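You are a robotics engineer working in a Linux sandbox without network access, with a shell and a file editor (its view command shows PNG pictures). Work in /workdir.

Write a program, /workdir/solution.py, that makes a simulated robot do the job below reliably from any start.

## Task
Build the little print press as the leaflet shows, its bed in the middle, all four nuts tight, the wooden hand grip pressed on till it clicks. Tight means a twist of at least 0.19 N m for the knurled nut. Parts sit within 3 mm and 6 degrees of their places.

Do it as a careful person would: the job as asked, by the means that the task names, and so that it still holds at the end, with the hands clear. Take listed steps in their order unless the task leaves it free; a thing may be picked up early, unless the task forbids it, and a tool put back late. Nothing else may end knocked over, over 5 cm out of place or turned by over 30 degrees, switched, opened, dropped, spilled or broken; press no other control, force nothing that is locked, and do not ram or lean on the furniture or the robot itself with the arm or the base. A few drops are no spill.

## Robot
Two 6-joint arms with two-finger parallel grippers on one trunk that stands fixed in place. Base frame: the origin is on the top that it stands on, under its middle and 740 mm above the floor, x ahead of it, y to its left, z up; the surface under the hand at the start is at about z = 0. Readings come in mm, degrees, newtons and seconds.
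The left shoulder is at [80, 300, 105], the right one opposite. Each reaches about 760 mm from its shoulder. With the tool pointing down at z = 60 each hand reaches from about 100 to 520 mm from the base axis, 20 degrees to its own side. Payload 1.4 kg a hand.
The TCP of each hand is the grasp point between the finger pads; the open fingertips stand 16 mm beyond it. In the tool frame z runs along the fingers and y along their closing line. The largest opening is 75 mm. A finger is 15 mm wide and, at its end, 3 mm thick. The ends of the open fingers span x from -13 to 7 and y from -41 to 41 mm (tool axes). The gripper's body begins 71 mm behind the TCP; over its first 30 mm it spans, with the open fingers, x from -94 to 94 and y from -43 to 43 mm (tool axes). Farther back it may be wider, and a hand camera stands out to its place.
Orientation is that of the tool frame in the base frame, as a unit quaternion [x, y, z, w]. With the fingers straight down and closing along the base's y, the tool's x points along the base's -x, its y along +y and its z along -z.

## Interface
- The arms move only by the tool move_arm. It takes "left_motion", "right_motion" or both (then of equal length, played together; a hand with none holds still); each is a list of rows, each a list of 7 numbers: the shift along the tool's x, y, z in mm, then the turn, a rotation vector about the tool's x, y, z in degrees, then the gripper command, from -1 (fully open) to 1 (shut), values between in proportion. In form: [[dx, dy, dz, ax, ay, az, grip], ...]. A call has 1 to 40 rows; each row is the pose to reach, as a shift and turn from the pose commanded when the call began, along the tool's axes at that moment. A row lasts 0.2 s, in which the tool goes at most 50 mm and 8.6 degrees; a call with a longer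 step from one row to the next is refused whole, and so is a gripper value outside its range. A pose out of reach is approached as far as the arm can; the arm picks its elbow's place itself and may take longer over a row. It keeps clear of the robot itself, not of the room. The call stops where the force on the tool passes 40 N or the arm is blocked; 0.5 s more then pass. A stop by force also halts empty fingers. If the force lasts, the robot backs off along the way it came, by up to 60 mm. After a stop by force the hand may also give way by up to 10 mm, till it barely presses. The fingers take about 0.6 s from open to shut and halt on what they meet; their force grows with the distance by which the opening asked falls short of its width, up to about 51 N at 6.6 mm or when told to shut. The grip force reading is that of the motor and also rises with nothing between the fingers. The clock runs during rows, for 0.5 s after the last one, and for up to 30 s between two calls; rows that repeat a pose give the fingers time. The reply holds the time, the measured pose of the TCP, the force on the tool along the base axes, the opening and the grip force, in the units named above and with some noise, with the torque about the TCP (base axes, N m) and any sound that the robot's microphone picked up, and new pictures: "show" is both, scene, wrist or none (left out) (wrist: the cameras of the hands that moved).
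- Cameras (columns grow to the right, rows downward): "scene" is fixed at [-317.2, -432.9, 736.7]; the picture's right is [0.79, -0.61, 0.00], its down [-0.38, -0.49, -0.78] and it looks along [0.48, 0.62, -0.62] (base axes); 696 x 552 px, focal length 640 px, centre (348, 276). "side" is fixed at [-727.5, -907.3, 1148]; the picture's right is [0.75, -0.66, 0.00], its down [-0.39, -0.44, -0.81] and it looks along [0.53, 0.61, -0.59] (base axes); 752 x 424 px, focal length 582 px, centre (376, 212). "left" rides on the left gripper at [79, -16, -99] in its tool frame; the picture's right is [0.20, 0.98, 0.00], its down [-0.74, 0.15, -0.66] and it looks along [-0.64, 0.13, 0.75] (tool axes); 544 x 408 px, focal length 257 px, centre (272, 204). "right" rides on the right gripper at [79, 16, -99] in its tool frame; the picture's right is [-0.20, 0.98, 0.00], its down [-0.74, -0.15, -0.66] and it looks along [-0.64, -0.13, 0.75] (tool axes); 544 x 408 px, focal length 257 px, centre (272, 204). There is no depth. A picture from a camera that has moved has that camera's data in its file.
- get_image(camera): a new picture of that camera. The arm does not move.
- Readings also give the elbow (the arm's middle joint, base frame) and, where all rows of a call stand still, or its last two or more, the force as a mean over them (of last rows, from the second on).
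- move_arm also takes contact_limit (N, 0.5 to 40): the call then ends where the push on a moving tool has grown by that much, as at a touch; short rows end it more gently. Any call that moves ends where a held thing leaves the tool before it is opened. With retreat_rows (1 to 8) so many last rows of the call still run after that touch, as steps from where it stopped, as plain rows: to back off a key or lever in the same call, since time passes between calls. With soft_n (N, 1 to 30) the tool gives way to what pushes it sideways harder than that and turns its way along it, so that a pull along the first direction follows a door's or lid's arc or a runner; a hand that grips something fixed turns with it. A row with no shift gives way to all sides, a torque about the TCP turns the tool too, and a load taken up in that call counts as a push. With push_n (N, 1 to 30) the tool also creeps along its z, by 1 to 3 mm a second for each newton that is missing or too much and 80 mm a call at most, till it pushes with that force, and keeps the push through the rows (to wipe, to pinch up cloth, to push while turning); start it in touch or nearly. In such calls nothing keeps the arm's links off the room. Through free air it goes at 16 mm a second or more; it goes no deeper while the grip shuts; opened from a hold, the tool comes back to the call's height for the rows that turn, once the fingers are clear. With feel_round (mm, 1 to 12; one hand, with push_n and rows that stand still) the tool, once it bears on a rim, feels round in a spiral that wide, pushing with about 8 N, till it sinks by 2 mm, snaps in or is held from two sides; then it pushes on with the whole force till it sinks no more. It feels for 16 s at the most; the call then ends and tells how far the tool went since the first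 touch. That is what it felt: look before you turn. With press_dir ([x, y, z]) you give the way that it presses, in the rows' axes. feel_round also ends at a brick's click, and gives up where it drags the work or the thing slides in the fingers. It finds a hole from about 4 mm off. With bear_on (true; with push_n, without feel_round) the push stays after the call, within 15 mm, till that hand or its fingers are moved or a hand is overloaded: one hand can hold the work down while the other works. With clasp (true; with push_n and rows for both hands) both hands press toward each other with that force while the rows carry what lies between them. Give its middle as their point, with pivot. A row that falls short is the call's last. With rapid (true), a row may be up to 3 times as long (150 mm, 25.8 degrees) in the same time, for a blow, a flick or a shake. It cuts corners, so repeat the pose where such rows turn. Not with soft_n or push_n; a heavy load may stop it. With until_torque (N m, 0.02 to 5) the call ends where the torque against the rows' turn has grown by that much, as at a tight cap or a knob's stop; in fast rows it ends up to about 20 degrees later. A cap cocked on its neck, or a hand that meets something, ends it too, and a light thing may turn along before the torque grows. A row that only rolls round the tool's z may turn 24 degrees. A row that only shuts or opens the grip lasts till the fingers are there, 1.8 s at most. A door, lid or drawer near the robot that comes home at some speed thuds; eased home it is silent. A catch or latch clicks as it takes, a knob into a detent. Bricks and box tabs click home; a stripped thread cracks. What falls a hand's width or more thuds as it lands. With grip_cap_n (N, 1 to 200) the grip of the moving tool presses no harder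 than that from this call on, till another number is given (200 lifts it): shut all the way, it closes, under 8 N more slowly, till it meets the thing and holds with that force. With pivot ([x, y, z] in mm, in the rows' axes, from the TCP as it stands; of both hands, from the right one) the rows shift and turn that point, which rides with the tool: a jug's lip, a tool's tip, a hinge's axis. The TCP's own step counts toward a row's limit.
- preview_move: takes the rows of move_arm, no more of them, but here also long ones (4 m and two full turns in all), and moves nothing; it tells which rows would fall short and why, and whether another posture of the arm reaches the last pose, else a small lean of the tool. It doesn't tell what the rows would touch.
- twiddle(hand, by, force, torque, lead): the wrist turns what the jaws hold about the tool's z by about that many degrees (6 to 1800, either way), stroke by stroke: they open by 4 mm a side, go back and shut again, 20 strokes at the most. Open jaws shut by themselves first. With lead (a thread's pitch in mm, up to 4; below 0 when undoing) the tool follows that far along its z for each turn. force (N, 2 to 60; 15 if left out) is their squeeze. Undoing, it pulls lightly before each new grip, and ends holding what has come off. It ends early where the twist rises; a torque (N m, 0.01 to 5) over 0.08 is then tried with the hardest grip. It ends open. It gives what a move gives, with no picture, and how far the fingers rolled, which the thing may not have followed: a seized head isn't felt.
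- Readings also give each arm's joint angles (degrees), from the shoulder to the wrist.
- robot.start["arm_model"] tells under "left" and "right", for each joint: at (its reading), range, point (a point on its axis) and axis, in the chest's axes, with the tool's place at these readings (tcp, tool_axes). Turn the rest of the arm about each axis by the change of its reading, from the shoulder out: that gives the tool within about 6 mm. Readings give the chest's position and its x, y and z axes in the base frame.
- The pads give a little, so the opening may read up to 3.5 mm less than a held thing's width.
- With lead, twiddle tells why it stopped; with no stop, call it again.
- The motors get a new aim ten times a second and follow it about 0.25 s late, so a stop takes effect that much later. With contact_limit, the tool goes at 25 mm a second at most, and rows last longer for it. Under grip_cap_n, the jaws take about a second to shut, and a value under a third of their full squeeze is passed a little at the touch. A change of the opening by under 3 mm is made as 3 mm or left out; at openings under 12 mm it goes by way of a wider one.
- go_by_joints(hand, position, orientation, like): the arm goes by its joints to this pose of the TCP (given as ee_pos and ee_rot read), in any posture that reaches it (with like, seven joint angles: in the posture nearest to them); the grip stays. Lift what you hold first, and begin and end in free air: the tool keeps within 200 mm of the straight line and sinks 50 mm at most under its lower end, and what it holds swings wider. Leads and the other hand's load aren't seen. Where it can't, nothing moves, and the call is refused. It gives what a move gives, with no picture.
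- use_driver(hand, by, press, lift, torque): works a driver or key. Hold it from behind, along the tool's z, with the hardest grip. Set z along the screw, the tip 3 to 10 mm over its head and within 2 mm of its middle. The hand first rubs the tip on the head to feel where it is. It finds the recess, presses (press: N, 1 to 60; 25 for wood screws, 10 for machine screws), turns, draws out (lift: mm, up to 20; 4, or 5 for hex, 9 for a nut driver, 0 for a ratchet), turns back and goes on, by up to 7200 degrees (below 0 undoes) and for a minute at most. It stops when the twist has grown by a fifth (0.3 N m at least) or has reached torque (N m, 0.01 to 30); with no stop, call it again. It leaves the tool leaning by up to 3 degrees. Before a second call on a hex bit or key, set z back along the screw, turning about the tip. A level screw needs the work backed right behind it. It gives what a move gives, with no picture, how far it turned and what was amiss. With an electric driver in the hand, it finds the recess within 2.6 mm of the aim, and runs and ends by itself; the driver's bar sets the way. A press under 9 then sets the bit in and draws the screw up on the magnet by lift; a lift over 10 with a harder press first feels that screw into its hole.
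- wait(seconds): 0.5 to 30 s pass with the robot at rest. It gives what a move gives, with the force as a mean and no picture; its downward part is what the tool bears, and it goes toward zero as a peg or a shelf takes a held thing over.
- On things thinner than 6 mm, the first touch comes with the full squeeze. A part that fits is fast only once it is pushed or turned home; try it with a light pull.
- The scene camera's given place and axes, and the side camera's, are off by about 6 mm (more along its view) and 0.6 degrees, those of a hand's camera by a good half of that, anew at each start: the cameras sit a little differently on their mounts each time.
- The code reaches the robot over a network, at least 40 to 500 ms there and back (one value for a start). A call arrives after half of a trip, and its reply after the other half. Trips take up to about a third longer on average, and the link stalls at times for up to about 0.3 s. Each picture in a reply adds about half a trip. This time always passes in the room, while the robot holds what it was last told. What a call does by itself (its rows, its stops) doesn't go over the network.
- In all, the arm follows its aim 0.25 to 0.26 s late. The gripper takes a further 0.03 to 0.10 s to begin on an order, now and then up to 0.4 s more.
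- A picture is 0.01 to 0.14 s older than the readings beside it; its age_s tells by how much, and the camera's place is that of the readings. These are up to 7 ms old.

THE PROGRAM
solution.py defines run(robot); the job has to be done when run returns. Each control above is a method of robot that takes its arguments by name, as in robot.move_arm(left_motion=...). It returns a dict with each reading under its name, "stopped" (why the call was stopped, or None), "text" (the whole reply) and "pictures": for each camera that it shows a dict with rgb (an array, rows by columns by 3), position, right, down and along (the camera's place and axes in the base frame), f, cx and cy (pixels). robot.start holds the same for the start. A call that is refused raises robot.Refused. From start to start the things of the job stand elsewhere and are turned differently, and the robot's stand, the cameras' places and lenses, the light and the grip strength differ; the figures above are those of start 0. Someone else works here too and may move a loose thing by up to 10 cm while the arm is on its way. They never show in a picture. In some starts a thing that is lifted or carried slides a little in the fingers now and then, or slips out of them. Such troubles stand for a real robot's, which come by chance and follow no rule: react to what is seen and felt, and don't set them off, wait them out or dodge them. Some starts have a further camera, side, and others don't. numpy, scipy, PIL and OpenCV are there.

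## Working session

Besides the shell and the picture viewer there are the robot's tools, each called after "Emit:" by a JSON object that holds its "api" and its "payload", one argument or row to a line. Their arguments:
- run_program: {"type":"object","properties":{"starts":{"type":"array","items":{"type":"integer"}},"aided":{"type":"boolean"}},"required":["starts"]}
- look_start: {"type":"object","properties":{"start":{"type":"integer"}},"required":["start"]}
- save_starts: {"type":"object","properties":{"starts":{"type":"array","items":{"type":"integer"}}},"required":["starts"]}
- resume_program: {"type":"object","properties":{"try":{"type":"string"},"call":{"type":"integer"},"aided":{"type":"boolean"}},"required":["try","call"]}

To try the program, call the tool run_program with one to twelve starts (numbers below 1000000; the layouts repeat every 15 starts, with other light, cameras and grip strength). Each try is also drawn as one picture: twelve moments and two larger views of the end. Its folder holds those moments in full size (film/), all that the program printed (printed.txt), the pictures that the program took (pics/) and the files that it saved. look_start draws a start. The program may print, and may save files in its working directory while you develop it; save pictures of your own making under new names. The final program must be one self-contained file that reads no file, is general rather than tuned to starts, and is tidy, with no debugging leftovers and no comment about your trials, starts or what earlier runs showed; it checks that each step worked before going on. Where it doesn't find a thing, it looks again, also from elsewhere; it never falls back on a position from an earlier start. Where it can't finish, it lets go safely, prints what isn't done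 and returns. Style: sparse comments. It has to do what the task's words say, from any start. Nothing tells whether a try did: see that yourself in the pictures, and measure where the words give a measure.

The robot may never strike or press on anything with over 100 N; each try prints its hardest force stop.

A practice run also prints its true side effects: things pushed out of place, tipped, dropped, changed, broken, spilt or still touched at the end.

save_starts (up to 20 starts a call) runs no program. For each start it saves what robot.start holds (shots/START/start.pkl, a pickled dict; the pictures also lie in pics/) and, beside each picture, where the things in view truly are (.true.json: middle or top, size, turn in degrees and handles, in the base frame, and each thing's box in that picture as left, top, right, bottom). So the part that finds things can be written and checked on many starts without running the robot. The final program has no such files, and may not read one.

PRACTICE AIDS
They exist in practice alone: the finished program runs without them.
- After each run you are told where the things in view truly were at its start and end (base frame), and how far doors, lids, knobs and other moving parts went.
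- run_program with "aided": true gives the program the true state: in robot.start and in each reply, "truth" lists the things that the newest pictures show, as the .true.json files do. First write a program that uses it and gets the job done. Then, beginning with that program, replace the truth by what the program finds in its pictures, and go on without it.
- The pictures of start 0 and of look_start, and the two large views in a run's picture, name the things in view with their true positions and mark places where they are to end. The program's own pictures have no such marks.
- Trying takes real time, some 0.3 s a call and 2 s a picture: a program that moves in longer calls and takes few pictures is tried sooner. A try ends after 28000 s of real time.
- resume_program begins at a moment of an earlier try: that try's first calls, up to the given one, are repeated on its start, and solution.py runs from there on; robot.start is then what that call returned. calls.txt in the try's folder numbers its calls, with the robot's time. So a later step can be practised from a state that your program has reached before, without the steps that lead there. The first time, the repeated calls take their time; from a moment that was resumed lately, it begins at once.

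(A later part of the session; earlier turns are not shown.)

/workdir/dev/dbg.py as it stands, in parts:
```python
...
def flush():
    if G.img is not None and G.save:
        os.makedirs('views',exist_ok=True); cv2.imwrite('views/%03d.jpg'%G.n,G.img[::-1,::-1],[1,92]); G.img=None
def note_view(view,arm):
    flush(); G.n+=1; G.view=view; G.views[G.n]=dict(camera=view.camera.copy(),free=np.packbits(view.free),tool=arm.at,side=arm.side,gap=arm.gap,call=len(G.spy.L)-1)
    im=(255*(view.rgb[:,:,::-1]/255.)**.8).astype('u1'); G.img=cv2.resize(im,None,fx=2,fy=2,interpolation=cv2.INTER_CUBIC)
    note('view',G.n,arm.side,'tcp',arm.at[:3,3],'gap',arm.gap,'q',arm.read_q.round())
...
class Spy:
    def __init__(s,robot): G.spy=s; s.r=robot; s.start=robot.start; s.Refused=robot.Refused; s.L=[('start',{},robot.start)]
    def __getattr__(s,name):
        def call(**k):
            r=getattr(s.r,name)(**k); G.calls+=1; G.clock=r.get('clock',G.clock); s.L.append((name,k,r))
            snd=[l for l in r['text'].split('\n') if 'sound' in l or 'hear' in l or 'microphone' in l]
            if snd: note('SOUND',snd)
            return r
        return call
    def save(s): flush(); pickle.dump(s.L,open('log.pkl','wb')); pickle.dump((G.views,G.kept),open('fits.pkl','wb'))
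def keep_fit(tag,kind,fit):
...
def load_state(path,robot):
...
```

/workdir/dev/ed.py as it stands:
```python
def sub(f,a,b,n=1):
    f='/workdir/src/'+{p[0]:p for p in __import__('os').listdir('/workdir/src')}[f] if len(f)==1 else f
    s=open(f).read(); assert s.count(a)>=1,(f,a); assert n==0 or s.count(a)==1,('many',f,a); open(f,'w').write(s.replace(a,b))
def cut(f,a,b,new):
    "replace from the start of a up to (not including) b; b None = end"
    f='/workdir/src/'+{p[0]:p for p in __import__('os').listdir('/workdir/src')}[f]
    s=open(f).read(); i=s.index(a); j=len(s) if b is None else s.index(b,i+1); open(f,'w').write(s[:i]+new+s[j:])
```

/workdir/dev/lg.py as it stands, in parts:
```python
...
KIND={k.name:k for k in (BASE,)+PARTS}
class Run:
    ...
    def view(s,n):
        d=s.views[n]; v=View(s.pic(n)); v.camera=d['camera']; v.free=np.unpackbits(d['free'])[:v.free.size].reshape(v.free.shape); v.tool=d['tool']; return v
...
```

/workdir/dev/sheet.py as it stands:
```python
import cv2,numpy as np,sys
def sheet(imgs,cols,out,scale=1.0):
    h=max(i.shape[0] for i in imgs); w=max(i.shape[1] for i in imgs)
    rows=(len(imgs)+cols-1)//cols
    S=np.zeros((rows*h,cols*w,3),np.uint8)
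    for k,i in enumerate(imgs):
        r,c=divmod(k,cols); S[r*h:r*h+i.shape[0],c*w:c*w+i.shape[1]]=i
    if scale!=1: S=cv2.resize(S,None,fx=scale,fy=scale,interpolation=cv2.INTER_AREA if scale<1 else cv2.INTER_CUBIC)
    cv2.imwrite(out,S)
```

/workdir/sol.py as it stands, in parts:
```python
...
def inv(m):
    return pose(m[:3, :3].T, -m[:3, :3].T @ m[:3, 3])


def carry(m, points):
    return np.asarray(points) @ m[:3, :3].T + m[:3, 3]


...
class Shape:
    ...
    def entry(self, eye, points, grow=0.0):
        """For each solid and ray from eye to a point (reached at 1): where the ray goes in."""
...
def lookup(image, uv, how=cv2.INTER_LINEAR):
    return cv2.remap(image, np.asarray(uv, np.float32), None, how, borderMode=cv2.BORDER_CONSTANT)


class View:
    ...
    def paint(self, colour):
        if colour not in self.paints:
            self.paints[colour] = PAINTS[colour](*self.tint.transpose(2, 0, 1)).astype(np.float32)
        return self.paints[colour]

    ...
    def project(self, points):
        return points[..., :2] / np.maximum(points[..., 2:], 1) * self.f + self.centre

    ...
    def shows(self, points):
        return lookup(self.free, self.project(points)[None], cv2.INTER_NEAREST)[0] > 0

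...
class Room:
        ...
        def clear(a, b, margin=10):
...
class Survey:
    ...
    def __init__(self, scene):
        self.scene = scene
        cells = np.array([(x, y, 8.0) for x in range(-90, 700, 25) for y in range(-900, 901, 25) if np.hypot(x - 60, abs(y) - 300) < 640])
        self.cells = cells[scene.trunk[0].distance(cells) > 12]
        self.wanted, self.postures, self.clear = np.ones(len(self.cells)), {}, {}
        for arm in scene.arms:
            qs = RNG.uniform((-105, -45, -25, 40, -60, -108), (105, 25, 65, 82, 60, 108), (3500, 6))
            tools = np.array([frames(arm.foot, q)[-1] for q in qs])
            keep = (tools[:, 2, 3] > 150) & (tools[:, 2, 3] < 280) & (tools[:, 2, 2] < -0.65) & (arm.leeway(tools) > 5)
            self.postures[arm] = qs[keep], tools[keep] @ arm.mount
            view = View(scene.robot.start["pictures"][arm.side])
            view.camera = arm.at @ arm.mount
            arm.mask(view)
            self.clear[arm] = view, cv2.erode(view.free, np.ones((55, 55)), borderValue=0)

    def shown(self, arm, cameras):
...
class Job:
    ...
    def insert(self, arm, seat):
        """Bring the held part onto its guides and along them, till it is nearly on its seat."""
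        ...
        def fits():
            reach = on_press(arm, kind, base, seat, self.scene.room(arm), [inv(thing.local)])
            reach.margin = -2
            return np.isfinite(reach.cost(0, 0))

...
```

View /workdir/runs/039_start123/film.png

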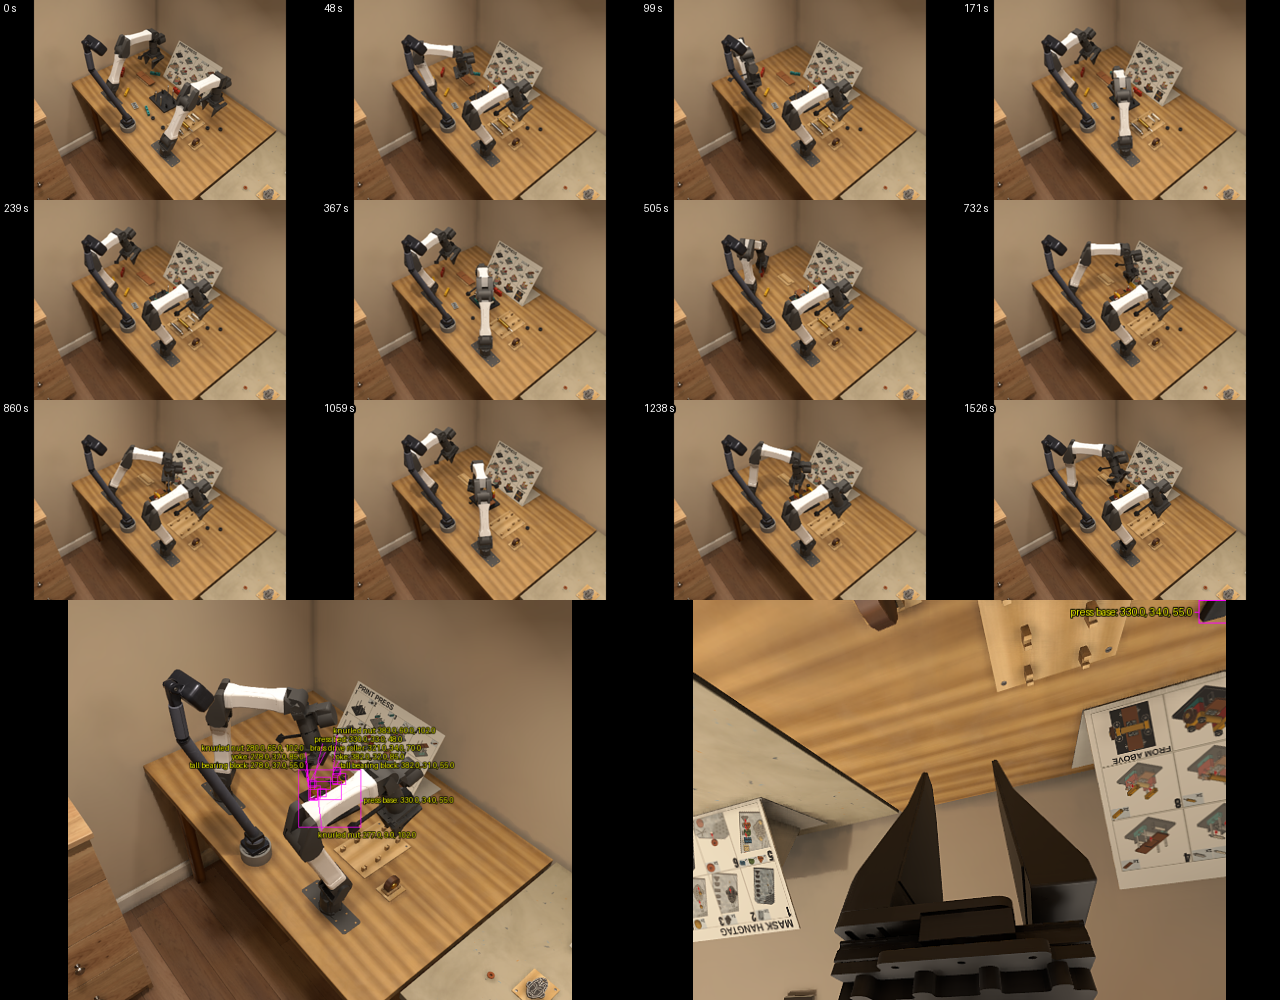

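```bash
cd /workdir; ls -la --time-style=full-iso runs/039_start123 runs/039_start122 runs/039_start133 | cut -c24-; ls -la --time-style=full-iso runs/039_start123/states | tail -5 | cut -c24-; sed -n 916,1062p runs/039_start123/out.txt | grep -v "\] S \|learn" | cut -c1-170; free -m; dmesg 2>/dev/null | tail -5
```

```text
ent      4096 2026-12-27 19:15:03.270778013 +0000 .
ent      4096 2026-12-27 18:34:39.050886882 +0000 ..
ent     22196 1970-01-01 00:00:00.000000000 +0000 calls.txt
ent      4096 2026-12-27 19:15:03.102778020 +0000 film
ent   1531786 1970-01-01 00:00:00.000000000 +0000 film.png
ent   5626060 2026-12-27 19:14:25.822779695 +0000 fits.pkl
ent 117057216 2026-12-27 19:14:25.746779698 +0000 log.pkl
ent     93057 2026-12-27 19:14:22.598779839 +0000 out.txt
ent     12288 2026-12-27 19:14:21.954779868 +0000 pics
ent        58 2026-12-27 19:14:25.454779711 +0000 printed.txt
ent       542 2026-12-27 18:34:11.216682368 +0000 solution.py
ent      4096 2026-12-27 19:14:08.322780480 +0000 states
ent      4096 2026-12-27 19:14:25.458779711 +0000 views



ent    4096 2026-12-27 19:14:06.798780549 +0000 .
ent    4096 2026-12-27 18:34:39.050886882 +0000 ..
ent   20915 1970-01-01 00:00:00.000000000 +0000 calls.txt
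ent    4096 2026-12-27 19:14:06.654780555 +0000 film
ent 1280454 1970-01-01 00:00:00.000000000 +0000 film.png
ent   96875 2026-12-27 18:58:22.306822965 +0000 out.txt
ent   12288 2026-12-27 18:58:19.770837501 +0000 pics
ent     144 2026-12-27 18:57:59.306823998 +0000 printed.txt
ent     542 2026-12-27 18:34:21.786914853 +0000 solution.py
ent    4096 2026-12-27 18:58:22.326822964 +0000 states
ent    4096 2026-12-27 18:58:19.894823073 +0000 views



ent      4096 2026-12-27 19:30:57.714735150 +0000 .
ent      4096 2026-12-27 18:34:39.050886882 +0000 ..
ent     30648 1970-01-01 00:00:00.000000000 +0000 calls.txt
ent      4096 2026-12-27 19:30:57.522735158 +0000 film
ent   1376435 1970-01-01 00:00:00.000000000 +0000 film.png
ent   6922080 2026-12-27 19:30:15.530737044 +0000 fits.pkl
ent 145843742 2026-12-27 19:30:15.458737047 +0000 log.pkl
ent    119980 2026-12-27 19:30:13.298737144 +0000 out.txt
ent     20480 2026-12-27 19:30:12.690737172 +0000 pics
ent       155 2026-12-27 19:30:15.210737059 +0000 printed.txt
ent       542 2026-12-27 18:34:38.142562243 +0000 solution.py
ent      4096 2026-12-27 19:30:03.486737585 +0000 states
ent      4096 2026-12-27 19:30:15.218737058 +0000 views
t 26203995 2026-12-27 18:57:07.174826339 +0000 939.pkl
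t 26193329 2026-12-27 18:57:32.242825213 +0000 960.pkl
t 26193322 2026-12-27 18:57:43.810824694 +0000 970.pkl
t 26193329 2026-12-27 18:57:59.334823997 +0000 982.pkl
t 26274026 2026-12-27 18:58:22.346822963 +0000 992.pkl
[883 1298] PLAN nut right cost 4.62 from [244.83  84.42  -0.  ] to [190.  60.   0.] grip [ 5.    0.   22.36] -30.00 False 0 2
[890 1344] view 141 right tcp [205.79  83.26  83.08] gap 75.00 q [ 87.  26.   1.  58. -29. -95.]
[890 1344]    anew* nut q 0.32 c 0.69 s 1.00 [271.4  91.1  80.3] yaw -1.3 far 143
[890 1344]    anew* nut q 0.48 c 0.53 s 1.00 [274.6  90.3  82.7] yaw -177.3 far 142
[890 1344]    anew* nut q 0.45 c 0.59 s 1.00 [271.2  89.8  83.3] yaw -175.1 far 140
[890 1344]    anew* nut q 0.39 c 0.41 s 1.00 [290.7 101.   48.5] yaw -7.4 far 181
[890 1344]    anew* nut q 0.38 c 0.32 s 0.62 [296.  105.5  31.8] yaw 4.9 far 199
[890 1344]    anew* nut q 0.49 c 0.60 s 1.00 [255.6  87.9  96. ] yaw -3.9 far 123
[890 1344]    anew* nut q 0.43 c 0.35 s 1.00 [275.2  87.3  74.5] yaw 97.8 far 149
[890 1344]    anew* nut q 0.47 c 0.36 s 1.00 [288.6  90.1  47.5] yaw 94.8 far 179
[890 1344]    anew nut q 0.50 c 0.59 s 0.72 [263.1   8.7  17.6] yaw 174.5 far 208
[890 1344]    anew* nut q 0.78 c 0.82 s 0.66 [262.5  15.4  25.2] yaw 175.9 far 199
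[890 1344]    anew* nut q 0.72 c 0.78 s 0.72 [261.6  20.1  47.3] yaw 176.2 far 177
[890 1344]    anew nut q 0.44 c 0.47 s 0.51 [263.3  13.5  13.5] yaw 0.7 far 211
[890 1344]    anew* nut q 0.64 c 0.57 s 0.36 [268.5   9.    4.6] yaw -3.6 far 221
[890 1344]    anew* nut q 0.54 c 0.23 s 0.18 [266.5  24.3  28.7] yaw -94.2 far 194
[890 1344]    anew* nut q 0.64 c 0.61 s 0.53 [267.1  11.8  13.7] yaw -3.8 far 212
[890 1344]    anew* nut q 0.64 c 0.38 s 1.00 [253.3  29.1  86.2] yaw -3.4 far 136
[890 1344] found nut [262.51  15.42  25.22] 175.91 tumbled [-0.16  0.05  0.99]
[890 1344]    anew nut q 0.94 c 0.89 s 1.00 [245.3  85.9   4.4] yaw -0.0 far 211
[890 1344]    anew nut q 0.91 c 0.81 s 1.00 [245.3  86.3   1. ] yaw 0.0 far 215
[890 1344]    anew* nut q 0.92 c 0.89 s 1.00 [245.3  85.9   8.6] yaw -0.0 far 207
[890 1344]    anew* nut q 0.92 c 0.86 s 1.00 [245.2  85.9   6.9] yaw 0.0 far 209
[890 1344]    anew* nut q 0.91 c 0.88 s 1.00 [245.3  85.8  10.1] yaw -0.1 far 206
[890 1344]    anew* nut q 0.92 c 0.82 s 1.00 [244.9  85.7   3.3] yaw -0.0 far 212
[890 1344]    anew* nut q 0.82 c 0.89 s 1.00 [245.1  85.6  11.7] yaw -0.0 far 204
[890 1344] found nut [245.38  85.47   0.01] -0.03  
[890 1344]    anew* nut q 0.68 c 0.83 s 0.62 [269.8  46.6  10.1] yaw 176.0 far 208
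[890 1344]    anew nut q 0.51 c 0.69 s 0.91 [266.4  48.3  21.5] yaw 176.7 far 196
[890 1344]    anew* nut q 0.74 c 0.86 s 0.90 [264.5  50.9  41.1] yaw 176.1 far 177
[890 1344]    anew* nut q 0.72 c 0.73 s 0.98 [263.5  51.7  47.2] yaw 176.1 far 171
[890 1344]    anew* nut q 0.75 c 0.73 s 1.00 [263.4  53.5  48.5] yaw 176.1 far 169
[890 1344]    anew* nut q 0.67 c 0.51 s 0.71 [265.7  47.3  18. ] yaw -3.8 far 200
[890 1344]    anew nut q 0.60 c 0.44 s 0.70 [264.7  46.4  12.1] yaw -5.1 far 205
[890 1344]    anew* nut q 0.58 c 0.55 s 1.00 [256.   53.1  56.6] yaw -3.9 far 160
[890 1344] PLAN nut left cost 1.59 from [245.38  85.47   0.01] to [379.57   0.45  93.9 ] grip [-6.43  0.   24.08] 40.00 True 0 0
[897 1364] view 142 left tcp [192.9   86.73  77.34] gap 75.00 q [-74. -12.  39.  52.  39. -71.]
[897 1364]    measure nut q 0.84 c 0.32 s 1.00 [243.   81.8  -3.6] yaw -0.0 far 199
[902 1368] view 143 left tcp [222.58  82.4   41.92] gap 39.00 q [-67.  -8.  45.  36.  38. -64.]
[902 1368]    measure nut q 0.73 c 0.22 s 1.00 [245.6  82.9  -3.6] yaw 0.4 far 158
[905 1372] GRIP nut gap 24.10 off [-0.3  -6.99 -0.7 ]
[910 1382] view 144 left tcp [381.74   7.07 144.97] gap 24.10 q [-33.  27. -20.  69. -37.  64.]
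[910 1382]    measure yoke q 0.96 c 0.87 s 0.25 [381.5  29.9  73.7] yaw 85.8 far 136
[910 1382]    measure press base q 0.98 c 0.43 s 0.05 [328.7  31.8  -0.3] yaw -3.8 far 206
[910 1382]    measure nut q 0.87 c 0.24 s 0.55 [378.7   2.5 138.2] yaw -103.9 far 127
[913 1386] view 145 left tcp [380.35   8.47 126.39] gap 24.10 q [-30.  23.  -7.  57. -46.  65.]
[913 1386]    measure press base q 0.75 c 0.94 s 0.06 [327.5  34.   -3.7] yaw -3.9 far 181
[913 1386]    measure nut q 0.63 c 0.06 s 0.74 [372.  -26.5 110.7] yaw -103.7 far 158
[919 1393] peck nut dist 8.17 aim 7.50 [ 0.4 -0.1  0.6]
[922 1395] view 146 left tcp [386.69  35.93 116.26] gap 24.10 q [-24.  21.  -0.  55. -52.  71.]
[922 1395]    measure tall bearing block q 0.99 c 1.00 s 0.10 [379.3  26.8  34.8] yaw 83.6 far 153
[922 1395]    measure press base q 0.97 c 0.95 s 0.06 [331.6  31.7   1.3] yaw -3.2 far 183
[922 1395]    measure nut q 0.89 c 0.77 s 0.46 [378.5   3.3  96.3] yaw -103.6 far 157
[922 1395] down nut 2.55 [2.17 1.48 2.55] [ 1.4 -0.8  1.3] 0.78
[925 1398] view 147 left tcp [389.48  35.36 131.87] gap 24.10 q [-24.  21.  -4.  58. -52.  71.]
[925 1398]    measure press base q 0.92 c 0.99 s 0.07 [329.6  31.1  -0.3] yaw -3.6 far 194
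[925 1398]    measure nut q 0.71 c 0.07 s 0.76 [379.7   0.3 115.4] yaw -103.8 far 158
[931 1404] peck nut dist 7.85 aim 7.50 [ 0.4  0.4 -0.1]
[934 1406] view 148 left tcp [389.21  34.85 117.08] gap 24.10 q [-24.  22.  -2.  56. -51.  70.]
[934 1406]    measure tall bearing block q 1.00 c 0.56 s 0.09 [380.1  28.   35.1] yaw 85.9 far 152
[934 1406]    measure press base q 0.98 c 0.99 s 0.09 [330.5  31.7  -0.5] yaw -3.5 far 185
[934 1406]    measure nut q 0.80 c 0.07 s 0.51 [381.3   1.   98.3] yaw -103.5 far 157
[934 1406] down nut 4.89 [0.31 0.47 4.89] [-0.3  0.2  0.7] 1.10
[939 1411] view 149 left tcp [391.97  35.25 138.86] gap 37.00 q [-24.  22.  -8.  61. -52.  71.]
[939 1411]    measure press base q 1.00 c 0.98 s 0.05 [329.8  31.9  -0.7] yaw -3.5 far 200
[939 1411]    measure nut q 0.82 c 0.24 s 0.99 [383.5   2.  104. ] yaw -3.5 far 159
[939 1411] inspect nut True [ 2.33  0.92 10.39] [ 2.33  0.92 10.39] 6.76
[939 1411] stroke left 140 30.00
[943 1421] view 150 left tcp [377.03  -1.17 147.52] gap 37.00 q [-49.  34. -36.  83.  29. -75.]
[943 1421]    measure yoke q 0.91 c 0.82 s 0.59 [380.8  28.9  74. ] yaw 85.3 far 180
[943 1421]    measure press base q 0.87 c 0.94 s 0.06 [329.6  31.4  -0.5] yaw -3.7 far 221
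[943 1421]    measure nut q 0.45 c 0.10 s 1.00 [382.8   0.3 109.6] yaw -3.7 far 144
[952 1440] view 151 left tcp [378.64  -1.84 133.  ] gap 37.00 q [-49.  34. -32.  80.  30. -75.]
[952 1440]    measure yoke q 0.83 c 0.78 s 0.61 [380.6  28.1  74.1] yaw 85.1 far 169
[952 1440]    measure press base q 0.89 c 0.87 s 0.07 [329.   31.3  -0.4] yaw -3.7 far 207
[952 1440]    measure nut q 0.49 c -0.01 s 1.00 [382.9  -0.2 108.3] yaw -3.7 far 136
[952 1440] left 14.71 False
[960 1457] view 152 left tcp [378.84  -2.84 130.94] gap 37.00 q [-49.  34. -31.  80.  30. -75.]
[960 1457]    measure yoke q 0.87 c 0.64 s 0.46 [381.8  28.6  74.1] yaw 85.2 far 169
[960 1457]    measure press base q 0.94 c 0.84 s 0.07 [329.2  31.7  -0.3] yaw -3.9 far 206
[960 1457]    measure nut q 0.35 c 0.01 s 1.00 [383.1  -0.  107.4] yaw -3.8 far 136
[960 1457] TROUBLE the nut is not on the press
[966 1468] view 153 right tcp [310.39 -49.12 153.74] gap 75.00 q [40. -4. 15. 42.  8. 17.]
[966 1468]    measure nut q 0.59 c 0.18 s 0.98 [377.1   8.1 109. ] yaw -3.3 far 231
[966 1468] stroke right 140 30.00
[970 1475] view 154 right tcp [380.95   4.46 151.45] gap 37.00 q [ 39.  35. -38.  82.  30. -74.]
[970 1475]    measure press base q 0.72 c 0.89 s 0.15 [329.4  32.4  -4.4] yaw -4.5 far 265
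[970 1475]    measure nut q 0.29 c 0.06 s 0.99 [379.1   4.4 106.4] yaw -4.2 far 157
[970 1475] TROUBLE the nut is not on the press
[976 1488] view 155 left tcp [335.17 122.2  149.58] gap 75.00 q [-32.  10.  -2.  77. -15.  70.]
[976 1488]    measure nut q 0.89 c 0.70 s 0.35 [384.8  10.2  94.6] yaw -3.1 far 248
[976 1488] stroke right 140 22.00
[982 1501] view 156 right tcp [385.38   1.   145.02] gap 37.00 q [ 41.  40. -45.  87.  21. -72.]
[982 1501]    measure press base q 0.77 c 0.87 s 0.24 [327.2  33.1  -2.3] yaw -3.9 far 272
[982 1501]    measure nut q 0.36 c -0.01 s 0.99 [383.3   6.5 101.3] yaw -3.8 far 165
[982 1501] TROUBLE the nut is not on the press
[988 1514] view 157 left tcp [335.53 122.43 150.68] gap 75.00 q [-31.  10.  -2.  77. -14.  70.]
[988 1514]    anew* nut q 0.50 c 0.57 s 1.00 [296.3 113.8  57.7] yaw -97.5 far 201
[988 1514]    anew nut q 0.54 c 0.49 s 0.32 [286.4  52.3  12. ] yaw -4.5 far 275
[988 1514]    anew* nut q 0.58 c 0.45 s 1.00 [295.2 108.4  54.6] yaw 82.3 far 207
[988 1514]    anew* nut q 0.56 c 0.57 s 1.00 [294.7 102.1  56.6] yaw 87.7 far 209
[988 1514]    anew* nut q 0.79 c 0.70 s 0.98 [293.3  80.5  47.5] yaw -4.9 far 229
[988 1514]    anew* nut q 0.54 c 0.51 s 1.00 [294.8 115.   56.1] yaw -98.0 far 202
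[988 1514]    anew* nut q 0.50 c 0.48 s 1.00 [294.  114.8  53.7] yaw 88.0 far 204
[988 1514]    anew* nut q 0.65 c 0.15 s 0.82 [287.4  77.6  32.8] yaw -0.1 far 243
[988 1514] found nut [293.32  80.55  47.5 ] -4.94 tumbled [-0.18  0.03  0.98]
[988 1514]    anew nut q 0.34 c 0.85 s 0.41 [369.8  48.1  14.3] yaw -174.1 far 270
[988 1514]    anew* nut q 0.79 c 0.74 s 0.77 [368.9  61.7  34.4] yaw 175.6 far 246
[988 1514]    anew* nut q 0.55 c 0.50 s 1.00 [370.1 109.3  65.7] yaw 86.8 far 193
               total        used        free      shared  buff/cache   available
Mem:            3984         398        2961          13         888        3586
Swap:              0           0           0
```

```bash
cd /workdir; cat dev/vs.py; python dev/vs.py 039_start123 142,143,144,146,148,149,150,152,154 0.55
```

```text
import sys,cv2; sys.path.insert(0,'/workdir/dev')
from sheet import sheet
import glob
run=glob.glob(f'/workdir/runs/{sys.argv[1]}*')[0]; ns=sys.argv[2].split(','); sc=float(sys.argv[3]) if len(sys.argv)>3 else .6
ims=[]
for n in ns:
    im=cv2.imread(f'{run}/views/{int(n):03d}.jpg'); cv2.putText(im,n,(5,30),0,1,(0,255,0),2)
    if len(sys.argv)>4:
        a,b,c,d=map(int,sys.argv[4].split(',')); im=im[b:d,a:c]
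    ims.append(im)
sheet(ims,min(len(ims),2 if len(ims)<5 else 3),'/workdir/v/a.png',sc)
```

View /workdir/v/a.png

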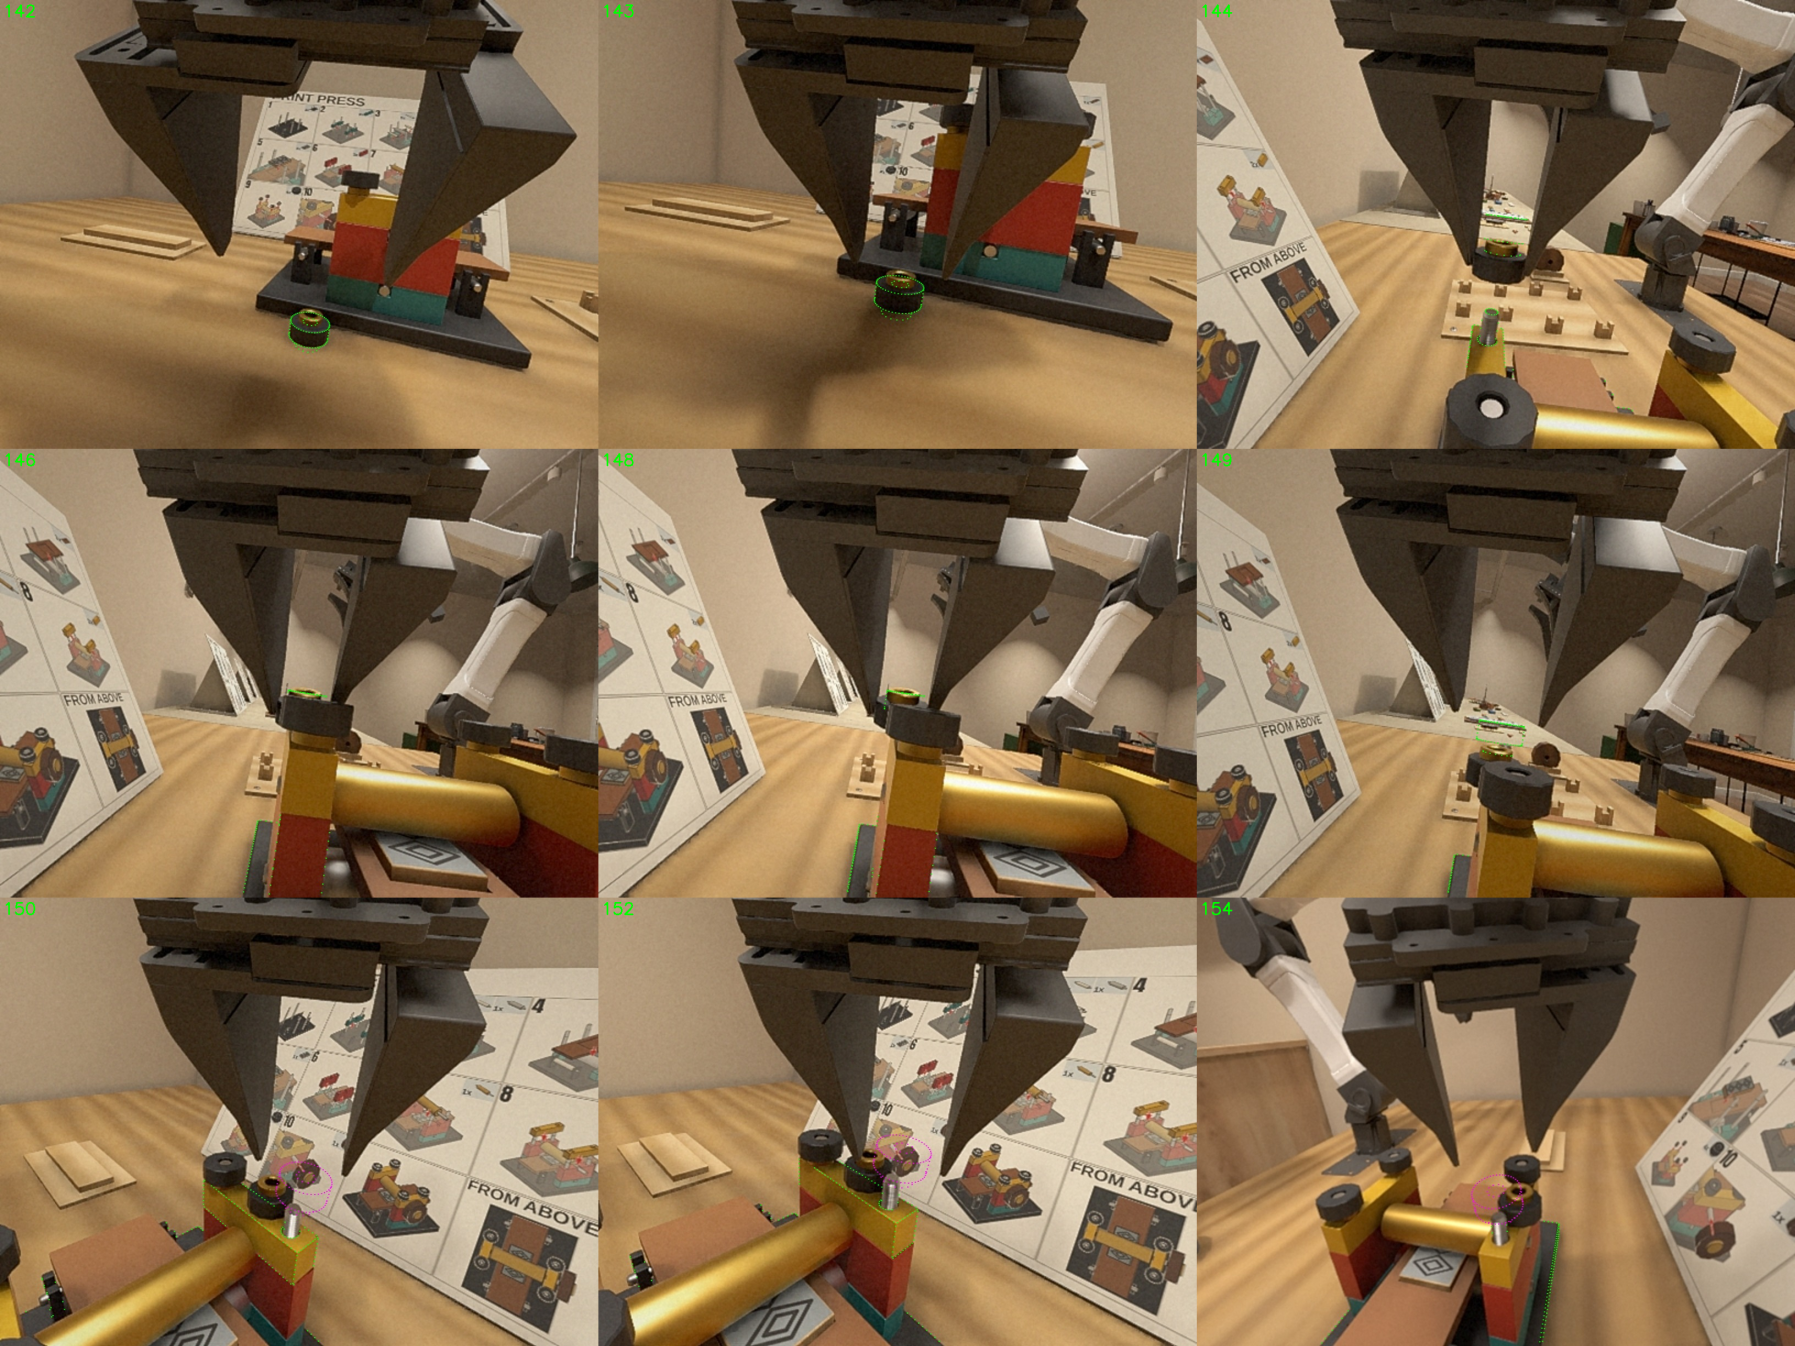

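```bash
cd /workdir; cat > /tmp/prof.py <<'EOF'
import sys,glob,os,time,signal,cProfile,pstats; sys.path[:0]=['/workdir','/workdir/dev']
import dbg, sol; from sol import *
dbg.note=sol.note=lambda *a: print(*a)
job=dbg.load_state(sys.argv[1],None); sc=job.scene
for t in sc.of(NUT): print(t.kind.flips,t.at[:3,3].round(),t.sure,t.done,t.guided,bool(t.parent),round(t.evidence,2))
job.carry_out=lambda m: print('move')
def stop(*a): raise KeyboardInterrupt
signal.signal(signal.SIGALRM,stop); signal.alarm(int(sys.argv[2]))
p=cProfile.Profile(); t=time.time()
try: p.runcall(job.advance,NUT)
except BaseException as e: print(repr(e))
print(time.time()-t)
pstats.Stats(p).sort_stats('cumtime').print_stats(18)
EOF
python /tmp/prof.py runs/039_start123/states/992.pkl 200 2>&1 | cut -c1-150 | grep -v '^$'; ls runs/039_start123/pics | tail -4; cat runs/039_start123/pics/$(ls runs/039_start123/pics | grep json | tail -1)
```

```text
0 [383.  56.  93.] True True True True 2.94
0 [275.   8.  93.] True True True True 2.82
0 [279.  64.  93.] True True True True 3.79
1 [261.  53.  58.] True False False True 0.9
PLAN nut left cost 5.09451268056253 from [261.27  53.36  58.1 ] to [160.  90.   0.] grip [12.66  0.   23.03] 50.00000000000001 False 1 1
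move
36.45181131362915
         6199269 function calls (6199104 primitive calls) in 36.448 seconds
   Ordered by: cumulative time
   List reduced from 216 to 18 due to restriction <18>
   ncalls  tottime  percall  cumtime  percall filename:lineno(function)
        1    0.002    0.002   36.448   36.448 /workdir/sol.py:2285(advance)
        2    0.001    0.000   27.537   13.769 /workdir/sol.py:1615(plan)
      602    0.042    0.000   27.411    0.046 /workdir/sol.py:1530(best)
     4381    0.188    0.000   27.355    0.006 /workdir/sol.py:1518(cost)
     7999    0.044    0.000   26.172    0.003 /workdir/sol.py:864(clearance)
     7999    0.448    0.000   26.105    0.003 /workdir/sol.py:851(gaps)
       34    0.035    0.001   24.311    0.715 /workdir/sol.py:1565(best_move)
    16296    3.098    0.000   20.207    0.001 /workdir/sol.py:840(gaps_to)
    61934    5.524    0.000   13.636    0.000 /workdir/sol.py:179(distance)
   784538   10.009    0.000   10.009    0.000 {method 'reduce' of 'numpy.ufunc' objects}
        2    0.021    0.010    8.908    4.454 /workdir/sol.py:1600(turn_goals)
       68    0.004    0.000    8.714    0.128 /workdir/sol.py:1540(on_table)
       68    3.184    0.047    8.689    0.128 /workdir/sol.py:1505(__init__)
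      408    0.152    0.000    5.170    0.013 /workdir/sol.py:966(leeway)
     8407    3.927    0.000    4.603    0.001 /workdir/sol.py:712(joints)
   130014    0.096    0.000    3.736    0.000 {method 'max' of 'numpy.ndarray' objects}
   165012    0.126    0.000    3.302    0.000 {method 'sum' of 'numpy.ndarray' objects}
993_left.json
993_left.png
998_left.json
998_left.png
{"position": [403.0, 167.1, 134.6], "right": [0.98, -0.0822, -0.1816], "down": [0.1854, 0.0421, 0.9818], "along": [-0.0731, -0.9957, 0.0565], "f": 256.7, "cx": 272.0, "cy": 204.0, "age_s": 0.08}
```

```bash
cd /workdir; cat /tmp/st.py | head -40; cat dev/onpress.py; cat dev/exp.py
```

```text
import re,glob,numpy as np
rows=[]
for f in sorted(glob.glob('/workdir/runs/03[0-8]_start*/out.txt')):
    prev=None; view=0
    for l in open(f):
        m=re.search(r'\] view (\d+) (\w+)',l)
        if m: view=int(m[1]); side=m[2]
        m=re.search(r'(measure|anew\*?) (.*) q ([\d.]+) c ([-\d.]+) s ([\d.]+) .* far (\d+)',l)
        if m: prev=m; continue
        m=re.search(r'learn (.*) d \[(.*?)\] \[(.*?)\] strain ([\d.]+)',l)
        if m and prev:
            d=np.array(m[2].split(),float)
            rows.append((f.split('/')[3],view,side,prev[1],m[1],float(prev[3]),float(prev[4]),int(prev[6]),np.linalg.norm(d),float(m[4])))
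M=[r for r in rows if r[3]=='measure' and r[4]!='fingers']
print(len(M))
q=np.array([r[5] for r in M]); d=np.array([r[8] for r in M]); s=np.array([r[9] for r in M])
for lo,hi in((0,.6),(.6,.7),(.7,.8),(.8,1.1)):
    k=(q>=lo)&(q<hi); print(lo,k.sum(),'strain pct',np.percentile(s[k],[50,90,99]).round(1),'d',np.percentile(d[k],[50,90,99]).round(1))
for r in M:
    if (r[5]<.75 and (r[8]>14 or r[9]>18)) and r[9]<=60: print(*[x if not isinstance(x,float) else round(x,2) for x in r])
print('--- good but strained')
import collections
print(collections.Counter(r[0] for r in rows if r[5]>.8 and r[9]>25 and r[4]!='fingers'))
print('-----')
for tag in('measure','anew'):
  for k in sorted({r[4] for r in rows}):
    q=np.array([r[5] for r in rows if r[4]==k and r[3]==tag]); c=np.array([r[6] for r in rows if r[4]==k and r[3]==tag])
    if len(q): print(tag,k[:12].ljust(12),len(q),np.percentile(q,[.5,2,5,20,50]).round(2),np.percentile(c,[2,10,50]).round(2))
print([(r[0][4:],r[1],r[3][0],r[5],r[6],r[7]) for r in rows if r[4]=='lino block' and r[5]<.8])
# replay the views after a state through scan(): python dev/onpress.py RUN STATE NVIEWS [-v]
import sys; sys.path[:0]=['/workdir','/workdir/dev']
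import os; os.environ['OMP_NUM_THREADS']='1'
from lg import *
import time,dbg,sol
cv2.setNumThreads(1)
class Fake:
    def __init__(s,L): s.L=L; s.start=L[0][2]; s.i=0
    def wait(s,**k): return s.L[s.i-1][2]
    def get_image(s,**k): return s.L[s.i][2]
run,st,nv=sys.argv[1],int(sys.argv[2]),int(sys.argv[3]); verbose='-v' in sys.argv
L=load(run); R=Fake(L); os.chdir('/workdir/v')
job=dbg.load_state(f'/workdir/runs/{run}/states/{st}.pkl',R); sc=job.scene
dbg.G.quiet=not verbose; dbg.G.save=verbose; dbg.G.spy=R; dbg.G.f=sys.stdout
n0=sum(1 for n,k,r in L[:st+1] if n=='get_image' and k['camera'] in('left','right')); dbg.G.n=n0
print('missing',[k.name for k in sc.missing()],'fallen',[k.name for k in sc.fallen])
n=0; old=set(sc.things)
for i in range(st+1,len(L)):
    name,k,r=L[i]
    if name!='get_image' or k['camera'] not in('left','right'): continue
    R.i=i; n+=1; arm=sc.arms[k['camera']=='right']; sc.other(arm).take(L[i-1][2])
    if n>nv: break
    t0=time.time(); v=sc.look(arm); sc.scan(arm,v,list(sc.things))
    print('view',n0+n,'%.1fs'%(time.time()-t0),[(t.kind.name,t.kind.count,t.at[:3,3].round().tolist(),round(heading(t.at)),t.at[2,:3].round(2).tolist(),t.sure,round(t.evidence,1),bool(t.parent)) for t in sc.things if t not in old],flush=True)
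dbg.flush()
import dbg,sol
from dbg import note
from sol import *
def fresh(spy): sol.run(spy)
def resumed(job):
    job.build(); note('LEFT',job.undone())
    for arm in job.scene.arms: job.park(arm)
```

```bash
cd /workdir; cat > /tmp/prof2.py <<'EOF'
import sys,glob,os,time,signal,cProfile,pstats; sys.path[:0]=['/workdir','/workdir/dev']
import dbg, sol; from sol import *
dbg.note=sol.note=lambda *a: print(round(time.time()-t),*a)
class Stop(BaseException): pass
class R:
    Refused=ValueError
    def __getattr__(s,n): raise Stop(n)
job=dbg.load_state(sys.argv[1],R()); sc=job.scene
def stop(*a): raise KeyboardInterrupt
signal.signal(signal.SIGALRM,stop); signal.alarm(int(sys.argv[2]))
p=cProfile.Profile(); t=time.time()
try: p.runcall(job.advance,NUT)
except BaseException as e: print(repr(e))
print(time.time()-t)
pstats.Stats(p).sort_stats('cumtime').print_stats(14)
EOF
python /tmp/prof2.py runs/039_start123/states/992.pkl 400 2>&1 | cut -c1-150 | grep -v '^$'; python - <<'EOF'
import glob,re,numpy as np
# longest gaps (robot clock) between calls
for r in sorted(glob.glob('/workdir/runs/039_*')):
    L=[l.split() for l in open(r+'/calls.txt') if l[0].isdigit()]
    t=np.array([float(l[1]) for l in L]); d=np.diff(t); k=[i for i in np.argsort(-d) if L[i+1][3]!='move_arm'][:5]
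    print(r[-3:],[(L[i+1][0],round(d[i])) for i in k])
EOF
```

```text
37 PLAN nut left cost 5.09451268056253 from [261.27  53.36  58.1 ] to [160.  90.   0.] grip [12.66  0.   23.03] 50.00000000000001 False 1 1
Stop('preview_move')
36.64048194885254
         6247014 function calls (6246833 primitive calls) in 36.638 seconds
   Ordered by: cumulative time
   List reduced from 254 to 14 due to restriction <14>
   ncalls  tottime  percall  cumtime  percall filename:lineno(function)
        1    0.002    0.002   36.638   36.638 /workdir/sol.py:2285(advance)
        2    0.001    0.001   27.293   13.647 /workdir/sol.py:1615(plan)
      602    0.044    0.000   27.170    0.045 /workdir/sol.py:1530(best)
     4381    0.189    0.000   27.111    0.006 /workdir/sol.py:1518(cost)
     8060    0.460    0.000   25.932    0.003 /workdir/sol.py:851(gaps)
     7999    0.044    0.000   25.913    0.003 /workdir/sol.py:864(clearance)
       34    0.038    0.001   24.604    0.724 /workdir/sol.py:1565(best_move)
    16418    3.075    0.000   20.030    0.001 /workdir/sol.py:840(gaps_to)
    62224    5.412    0.000   13.495    0.000 /workdir/sol.py:179(distance)
   788728    9.997    0.000    9.997    0.000 {method 'reduce' of 'numpy.ufunc' objects}
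        2    0.020    0.010    9.239    4.620 /workdir/sol.py:1600(turn_goals)
       68    0.005    0.000    9.056    0.133 /workdir/sol.py:1540(on_table)
       68    3.283    0.048    9.029    0.133 /workdir/sol.py:1505(__init__)
      408    0.168    0.000    5.402    0.013 /workdir/sol.py:966(leeway)
120 [('162', 15), ('555', 4), ('189', 4), ('497', 4), ('183', 3)]
121 [('412', 18), ('420', 8), ('235', 8), ('414', 6), ('481', 5)]
122 [('385', 4), ('24', 3), ('12', 3), ('40', 3), ('1013', 2)]
123 [('884', 23), ('989', 9), ('474', 7), ('886', 7), ('891', 6)]
124 [('1089', 4), ('24', 4), ('411', 4), ('72', 4), ('1135', 4)]
125 [('214', 30), ('232', 22), ('226', 19), ('270', 16), ('286', 16)]
126 [('940', 8), ('1159', 5), ('484', 5), ('972', 5), ('426', 5)]
127 [('51', 10), ('124', 8), ('387', 4), ('457', 4), ('128', 3)]
128 [('425', 5), ('12', 4), ('18', 4), ('286', 3), ('1080', 3)]
132 [('506', 8), ('495', 7), ('428', 5), ('16', 4), ('1097', 4)]
133 [('522', 18), ('468', 13), ('405', 12), ('374', 12), ('526', 12)]
134 [('120', 6), ('12', 5), ('1040', 5), ('258', 5), ('387', 4)]
```

```bash
cd /workdir; cat dev/lg.py | head -30; du -sh runs/* | sort -h | tail -3; du -sc runs/*/states | tail -1; for r in runs/0[012]* runs/03[0-4]* runs/03[67]*; do rm -rf $r/states; done; df -h /workdir | tail -1; python - <<'EOF'
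import sys,pickle; sys.path[:0]=['/workdir','/workdir/dev']
import dbg,sol
job=dbg.load_state('runs/039_start123/states/992.pkl',None)
for k,v in list(job.survey.__dict__.items())[1:]:
    try: print(k,len(pickle.dumps(list(v.values()) if isinstance(v,dict) else v))//1000)
    except Exception as e: print(k,e)
EOF
```

```text
import sys; sys.path[:0]=['/workdir','/workdir/dev']
import pickle,glob,cv2,numpy as np
from sheet import sheet
def load(run): return pickle.load(open(glob.glob(f'/workdir/runs/{run}*')[0]+'/log.pkl','rb'))
def pics(L):
    "index = view number; (side, picture, reading before)"
    P=[]
    for i,(n,k,r) in enumerate(L):
        if n=='get_image': P.append((k['camera'],r['pictures'][k['camera']],L[i-1][2]))
    return P
def crop(p,box,s,g=.8):
    "box in the 2x flipped view"
    im=p['rgb'][::-1,::-1,::-1]; a,b,c,d=[v//2 for v in box]
    return cv2.resize((255*(im[b:d,a:c]/255.)**g).astype('u1'),None,fx=s,fy=s,interpolation=cv2.INTER_CUBIC)
from sol import *
import dbg; dbg.G.quiet=True
KIND={k.name:k for k in (BASE,)+PARTS}
class Run:
    def __init__(s,run):
        s.dir=glob.glob(f'/workdir/runs/{run}*')[0]; s.L=load(run); s.views,s.kept=pickle.load(open(s.dir+'/fits.pkl','rb'))
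    def pic(s,n):
        d=s.views[n]; return s.L[d['call']][2]['pictures'][d['side']]
    def view(s,n):
        d=s.views[n]; v=View(s.pic(n)); v.camera=d['camera']; v.free=np.unpackbits(d['free'])[:v.free.size].reshape(v.free.shape); v.tool=d['tool']; return v
    def seen(s,n,kind): return [k[4] for k in s.kept if k[0]==n and k[2]==kind.name and k[1]=='measure']
def draw(f,s=3,gamma=.7,pad=12,box=None):
    v=f.view; uv=Outline(v,f.shape,f.seen,f.others).uv
    if len(uv)==0: uv=np.array([[100,100.]])
    if box is None: box=np.r_[np.maximum(uv.min(0)-pad,0),np.minimum(uv.max(0)+pad,v.rgb.shape[1::-1])].astype(int)
    im=(255*(v.rgb[box[1]:box[3],box[0]:box[2],::-1]/255.)**gamma).astype('u1'); im=cv2.resize(im,None,fx=s,fy=s,interpolation=cv2.INTER_CUBIC)
1.8G	runs/035_start97
2.2G	runs/031_start60
2.5G	runs/033_start73
52307508	total
/dev/vda        252G   44G   38G  54% /
cells 47
wanted 15
postures 196
clear 25747
```

```bash
cd /workdir; for r in runs/035* runs/038*; do rm -rf $r/states; done; python - <<'EOF'
import sys; sys.path.insert(0,'dev')
from ed import sub
sub('dev/dbg.py',"s.L=[('start',{},robot.start)]","s.L=[]; s.out=open('log.pkl','wb'); s.add(('start',{},robot.start))\n    def add(s,x): pickle.dump(x,s.out); s.out.flush(); s.L.append(None)")
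sub('dev/dbg.py',"s.L.append((name,k,r))","s.add((name,k,r))")
sub('dev/dbg.py',"flush(); pickle.dump(s.L,open('log.pkl','wb')); ","flush(); ")
sub('dev/lg.py',"def load(run): return pickle.load(open(glob.glob(f'/workdir/runs/{run}*')[0]+'/log.pkl','rb'))",
"""def load(run):
    f=open(glob.glob(f'/workdir/runs/{run}*')[0]+'/log.pkl','rb'); L=[]
    while f.peek(1): L.append(pickle.load(f))
    return L[0] if isinstance(L[0],list) else L""")
# Survey: keep only what projecting needs
sub('g','''            self.clear[arm] = view, cv2.erode(view.free, np.ones((55, 55)), borderValue=0)''','''            self.clear[arm] = view, cv2.erode(view.free, np.ones((55, 55)), borderValue=0)
            view.rgb = view.tint = view.smooth = view.grain = view.linear = None  #D''')
EOF
cat > /tmp/fill.py <<'EOF'
import os; os.environ['OMP_NUM_THREADS']='1'
from lg import *
import sol
rng=np.random.default_rng(0)
def others(d):
    out=[]
    for nm,a in d['others']:
        if nm: out.append((KIND[nm[1]].shape if nm[0]=='shape' else KIND[nm[1]].stand,a))
    return out
def stats(v,shape,seen,oth):
    i=np.flatnonzero(shape.painted)[0]
    pts=rng.uniform(-.62,.62,(80,3))*shape.halves[i]+shape.centres[i]; eye=inv(seen)[:3,3]
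    keep=(shape.entry(eye,pts).argmin(0)==i)&v.shows(carry(seen,pts))
    for o,at in oth:
        own=inv(at)@seen; keep&=o.entry(carry(own,eye),carry(own,pts),0.8).min(0)>=1
    if keep.sum()<8: return np.nan,np.nan
    uv=v.project(carry(seen,pts[keep]))[None]
    return lookup(v.paint(shape.colour),uv).mean(),lookup(v.paint('brass'),uv).mean()
rows=[]
for r in sorted(glob.glob('/workdir/runs/'+sys.argv[1])):
    name=os.path.basename(r)
    if not os.path.exists(r+'/fits.pkl'): continue
    R=Run(name); vn=None
    for n,tag,k,q,seen,cam,d in R.kept:
        if tag=='measure' and d['own'] and q>.38 and k!='fingers' and k!='press base':
            if vn!=n: v=R.view(n); vn=n
            sh=KIND[k].shape
            if k=='nut': sh.painted[1]=False
            rows.append((name,n,k,q,d['held'],(cam@seen)[2,3],*stats(v,sh,seen,others(d))))
pickle.dump(rows,open(sys.argv[2],'wb'))
EOF
cd dev; (python /tmp/fill.py '039_*' /tmp/f1.pkl 2>&1 | tail -3) & PYTHONPATH=/workdir/dev python /tmp/fill.py '03[58]_*' /tmp/f2.pkl; wait; ls -la /tmp/f?.pkl
```

```text
  File "/tmp/fill.py", line 2, in <module>
    from lg import *
ModuleNotFoundError: No module named 'lg'Traceback (most recent call last):
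  File "/tmp/fill.py", line 2, in <module>
    from lg import *
  File "/workdir/dev/lg.py", line 2, in <module>
    import pickle,glob,cv2,numpy as np
ModuleNotFoundError: No module named 'cv2'
ls: cannot access '/tmp/f?.pkl': No such file or directory
```

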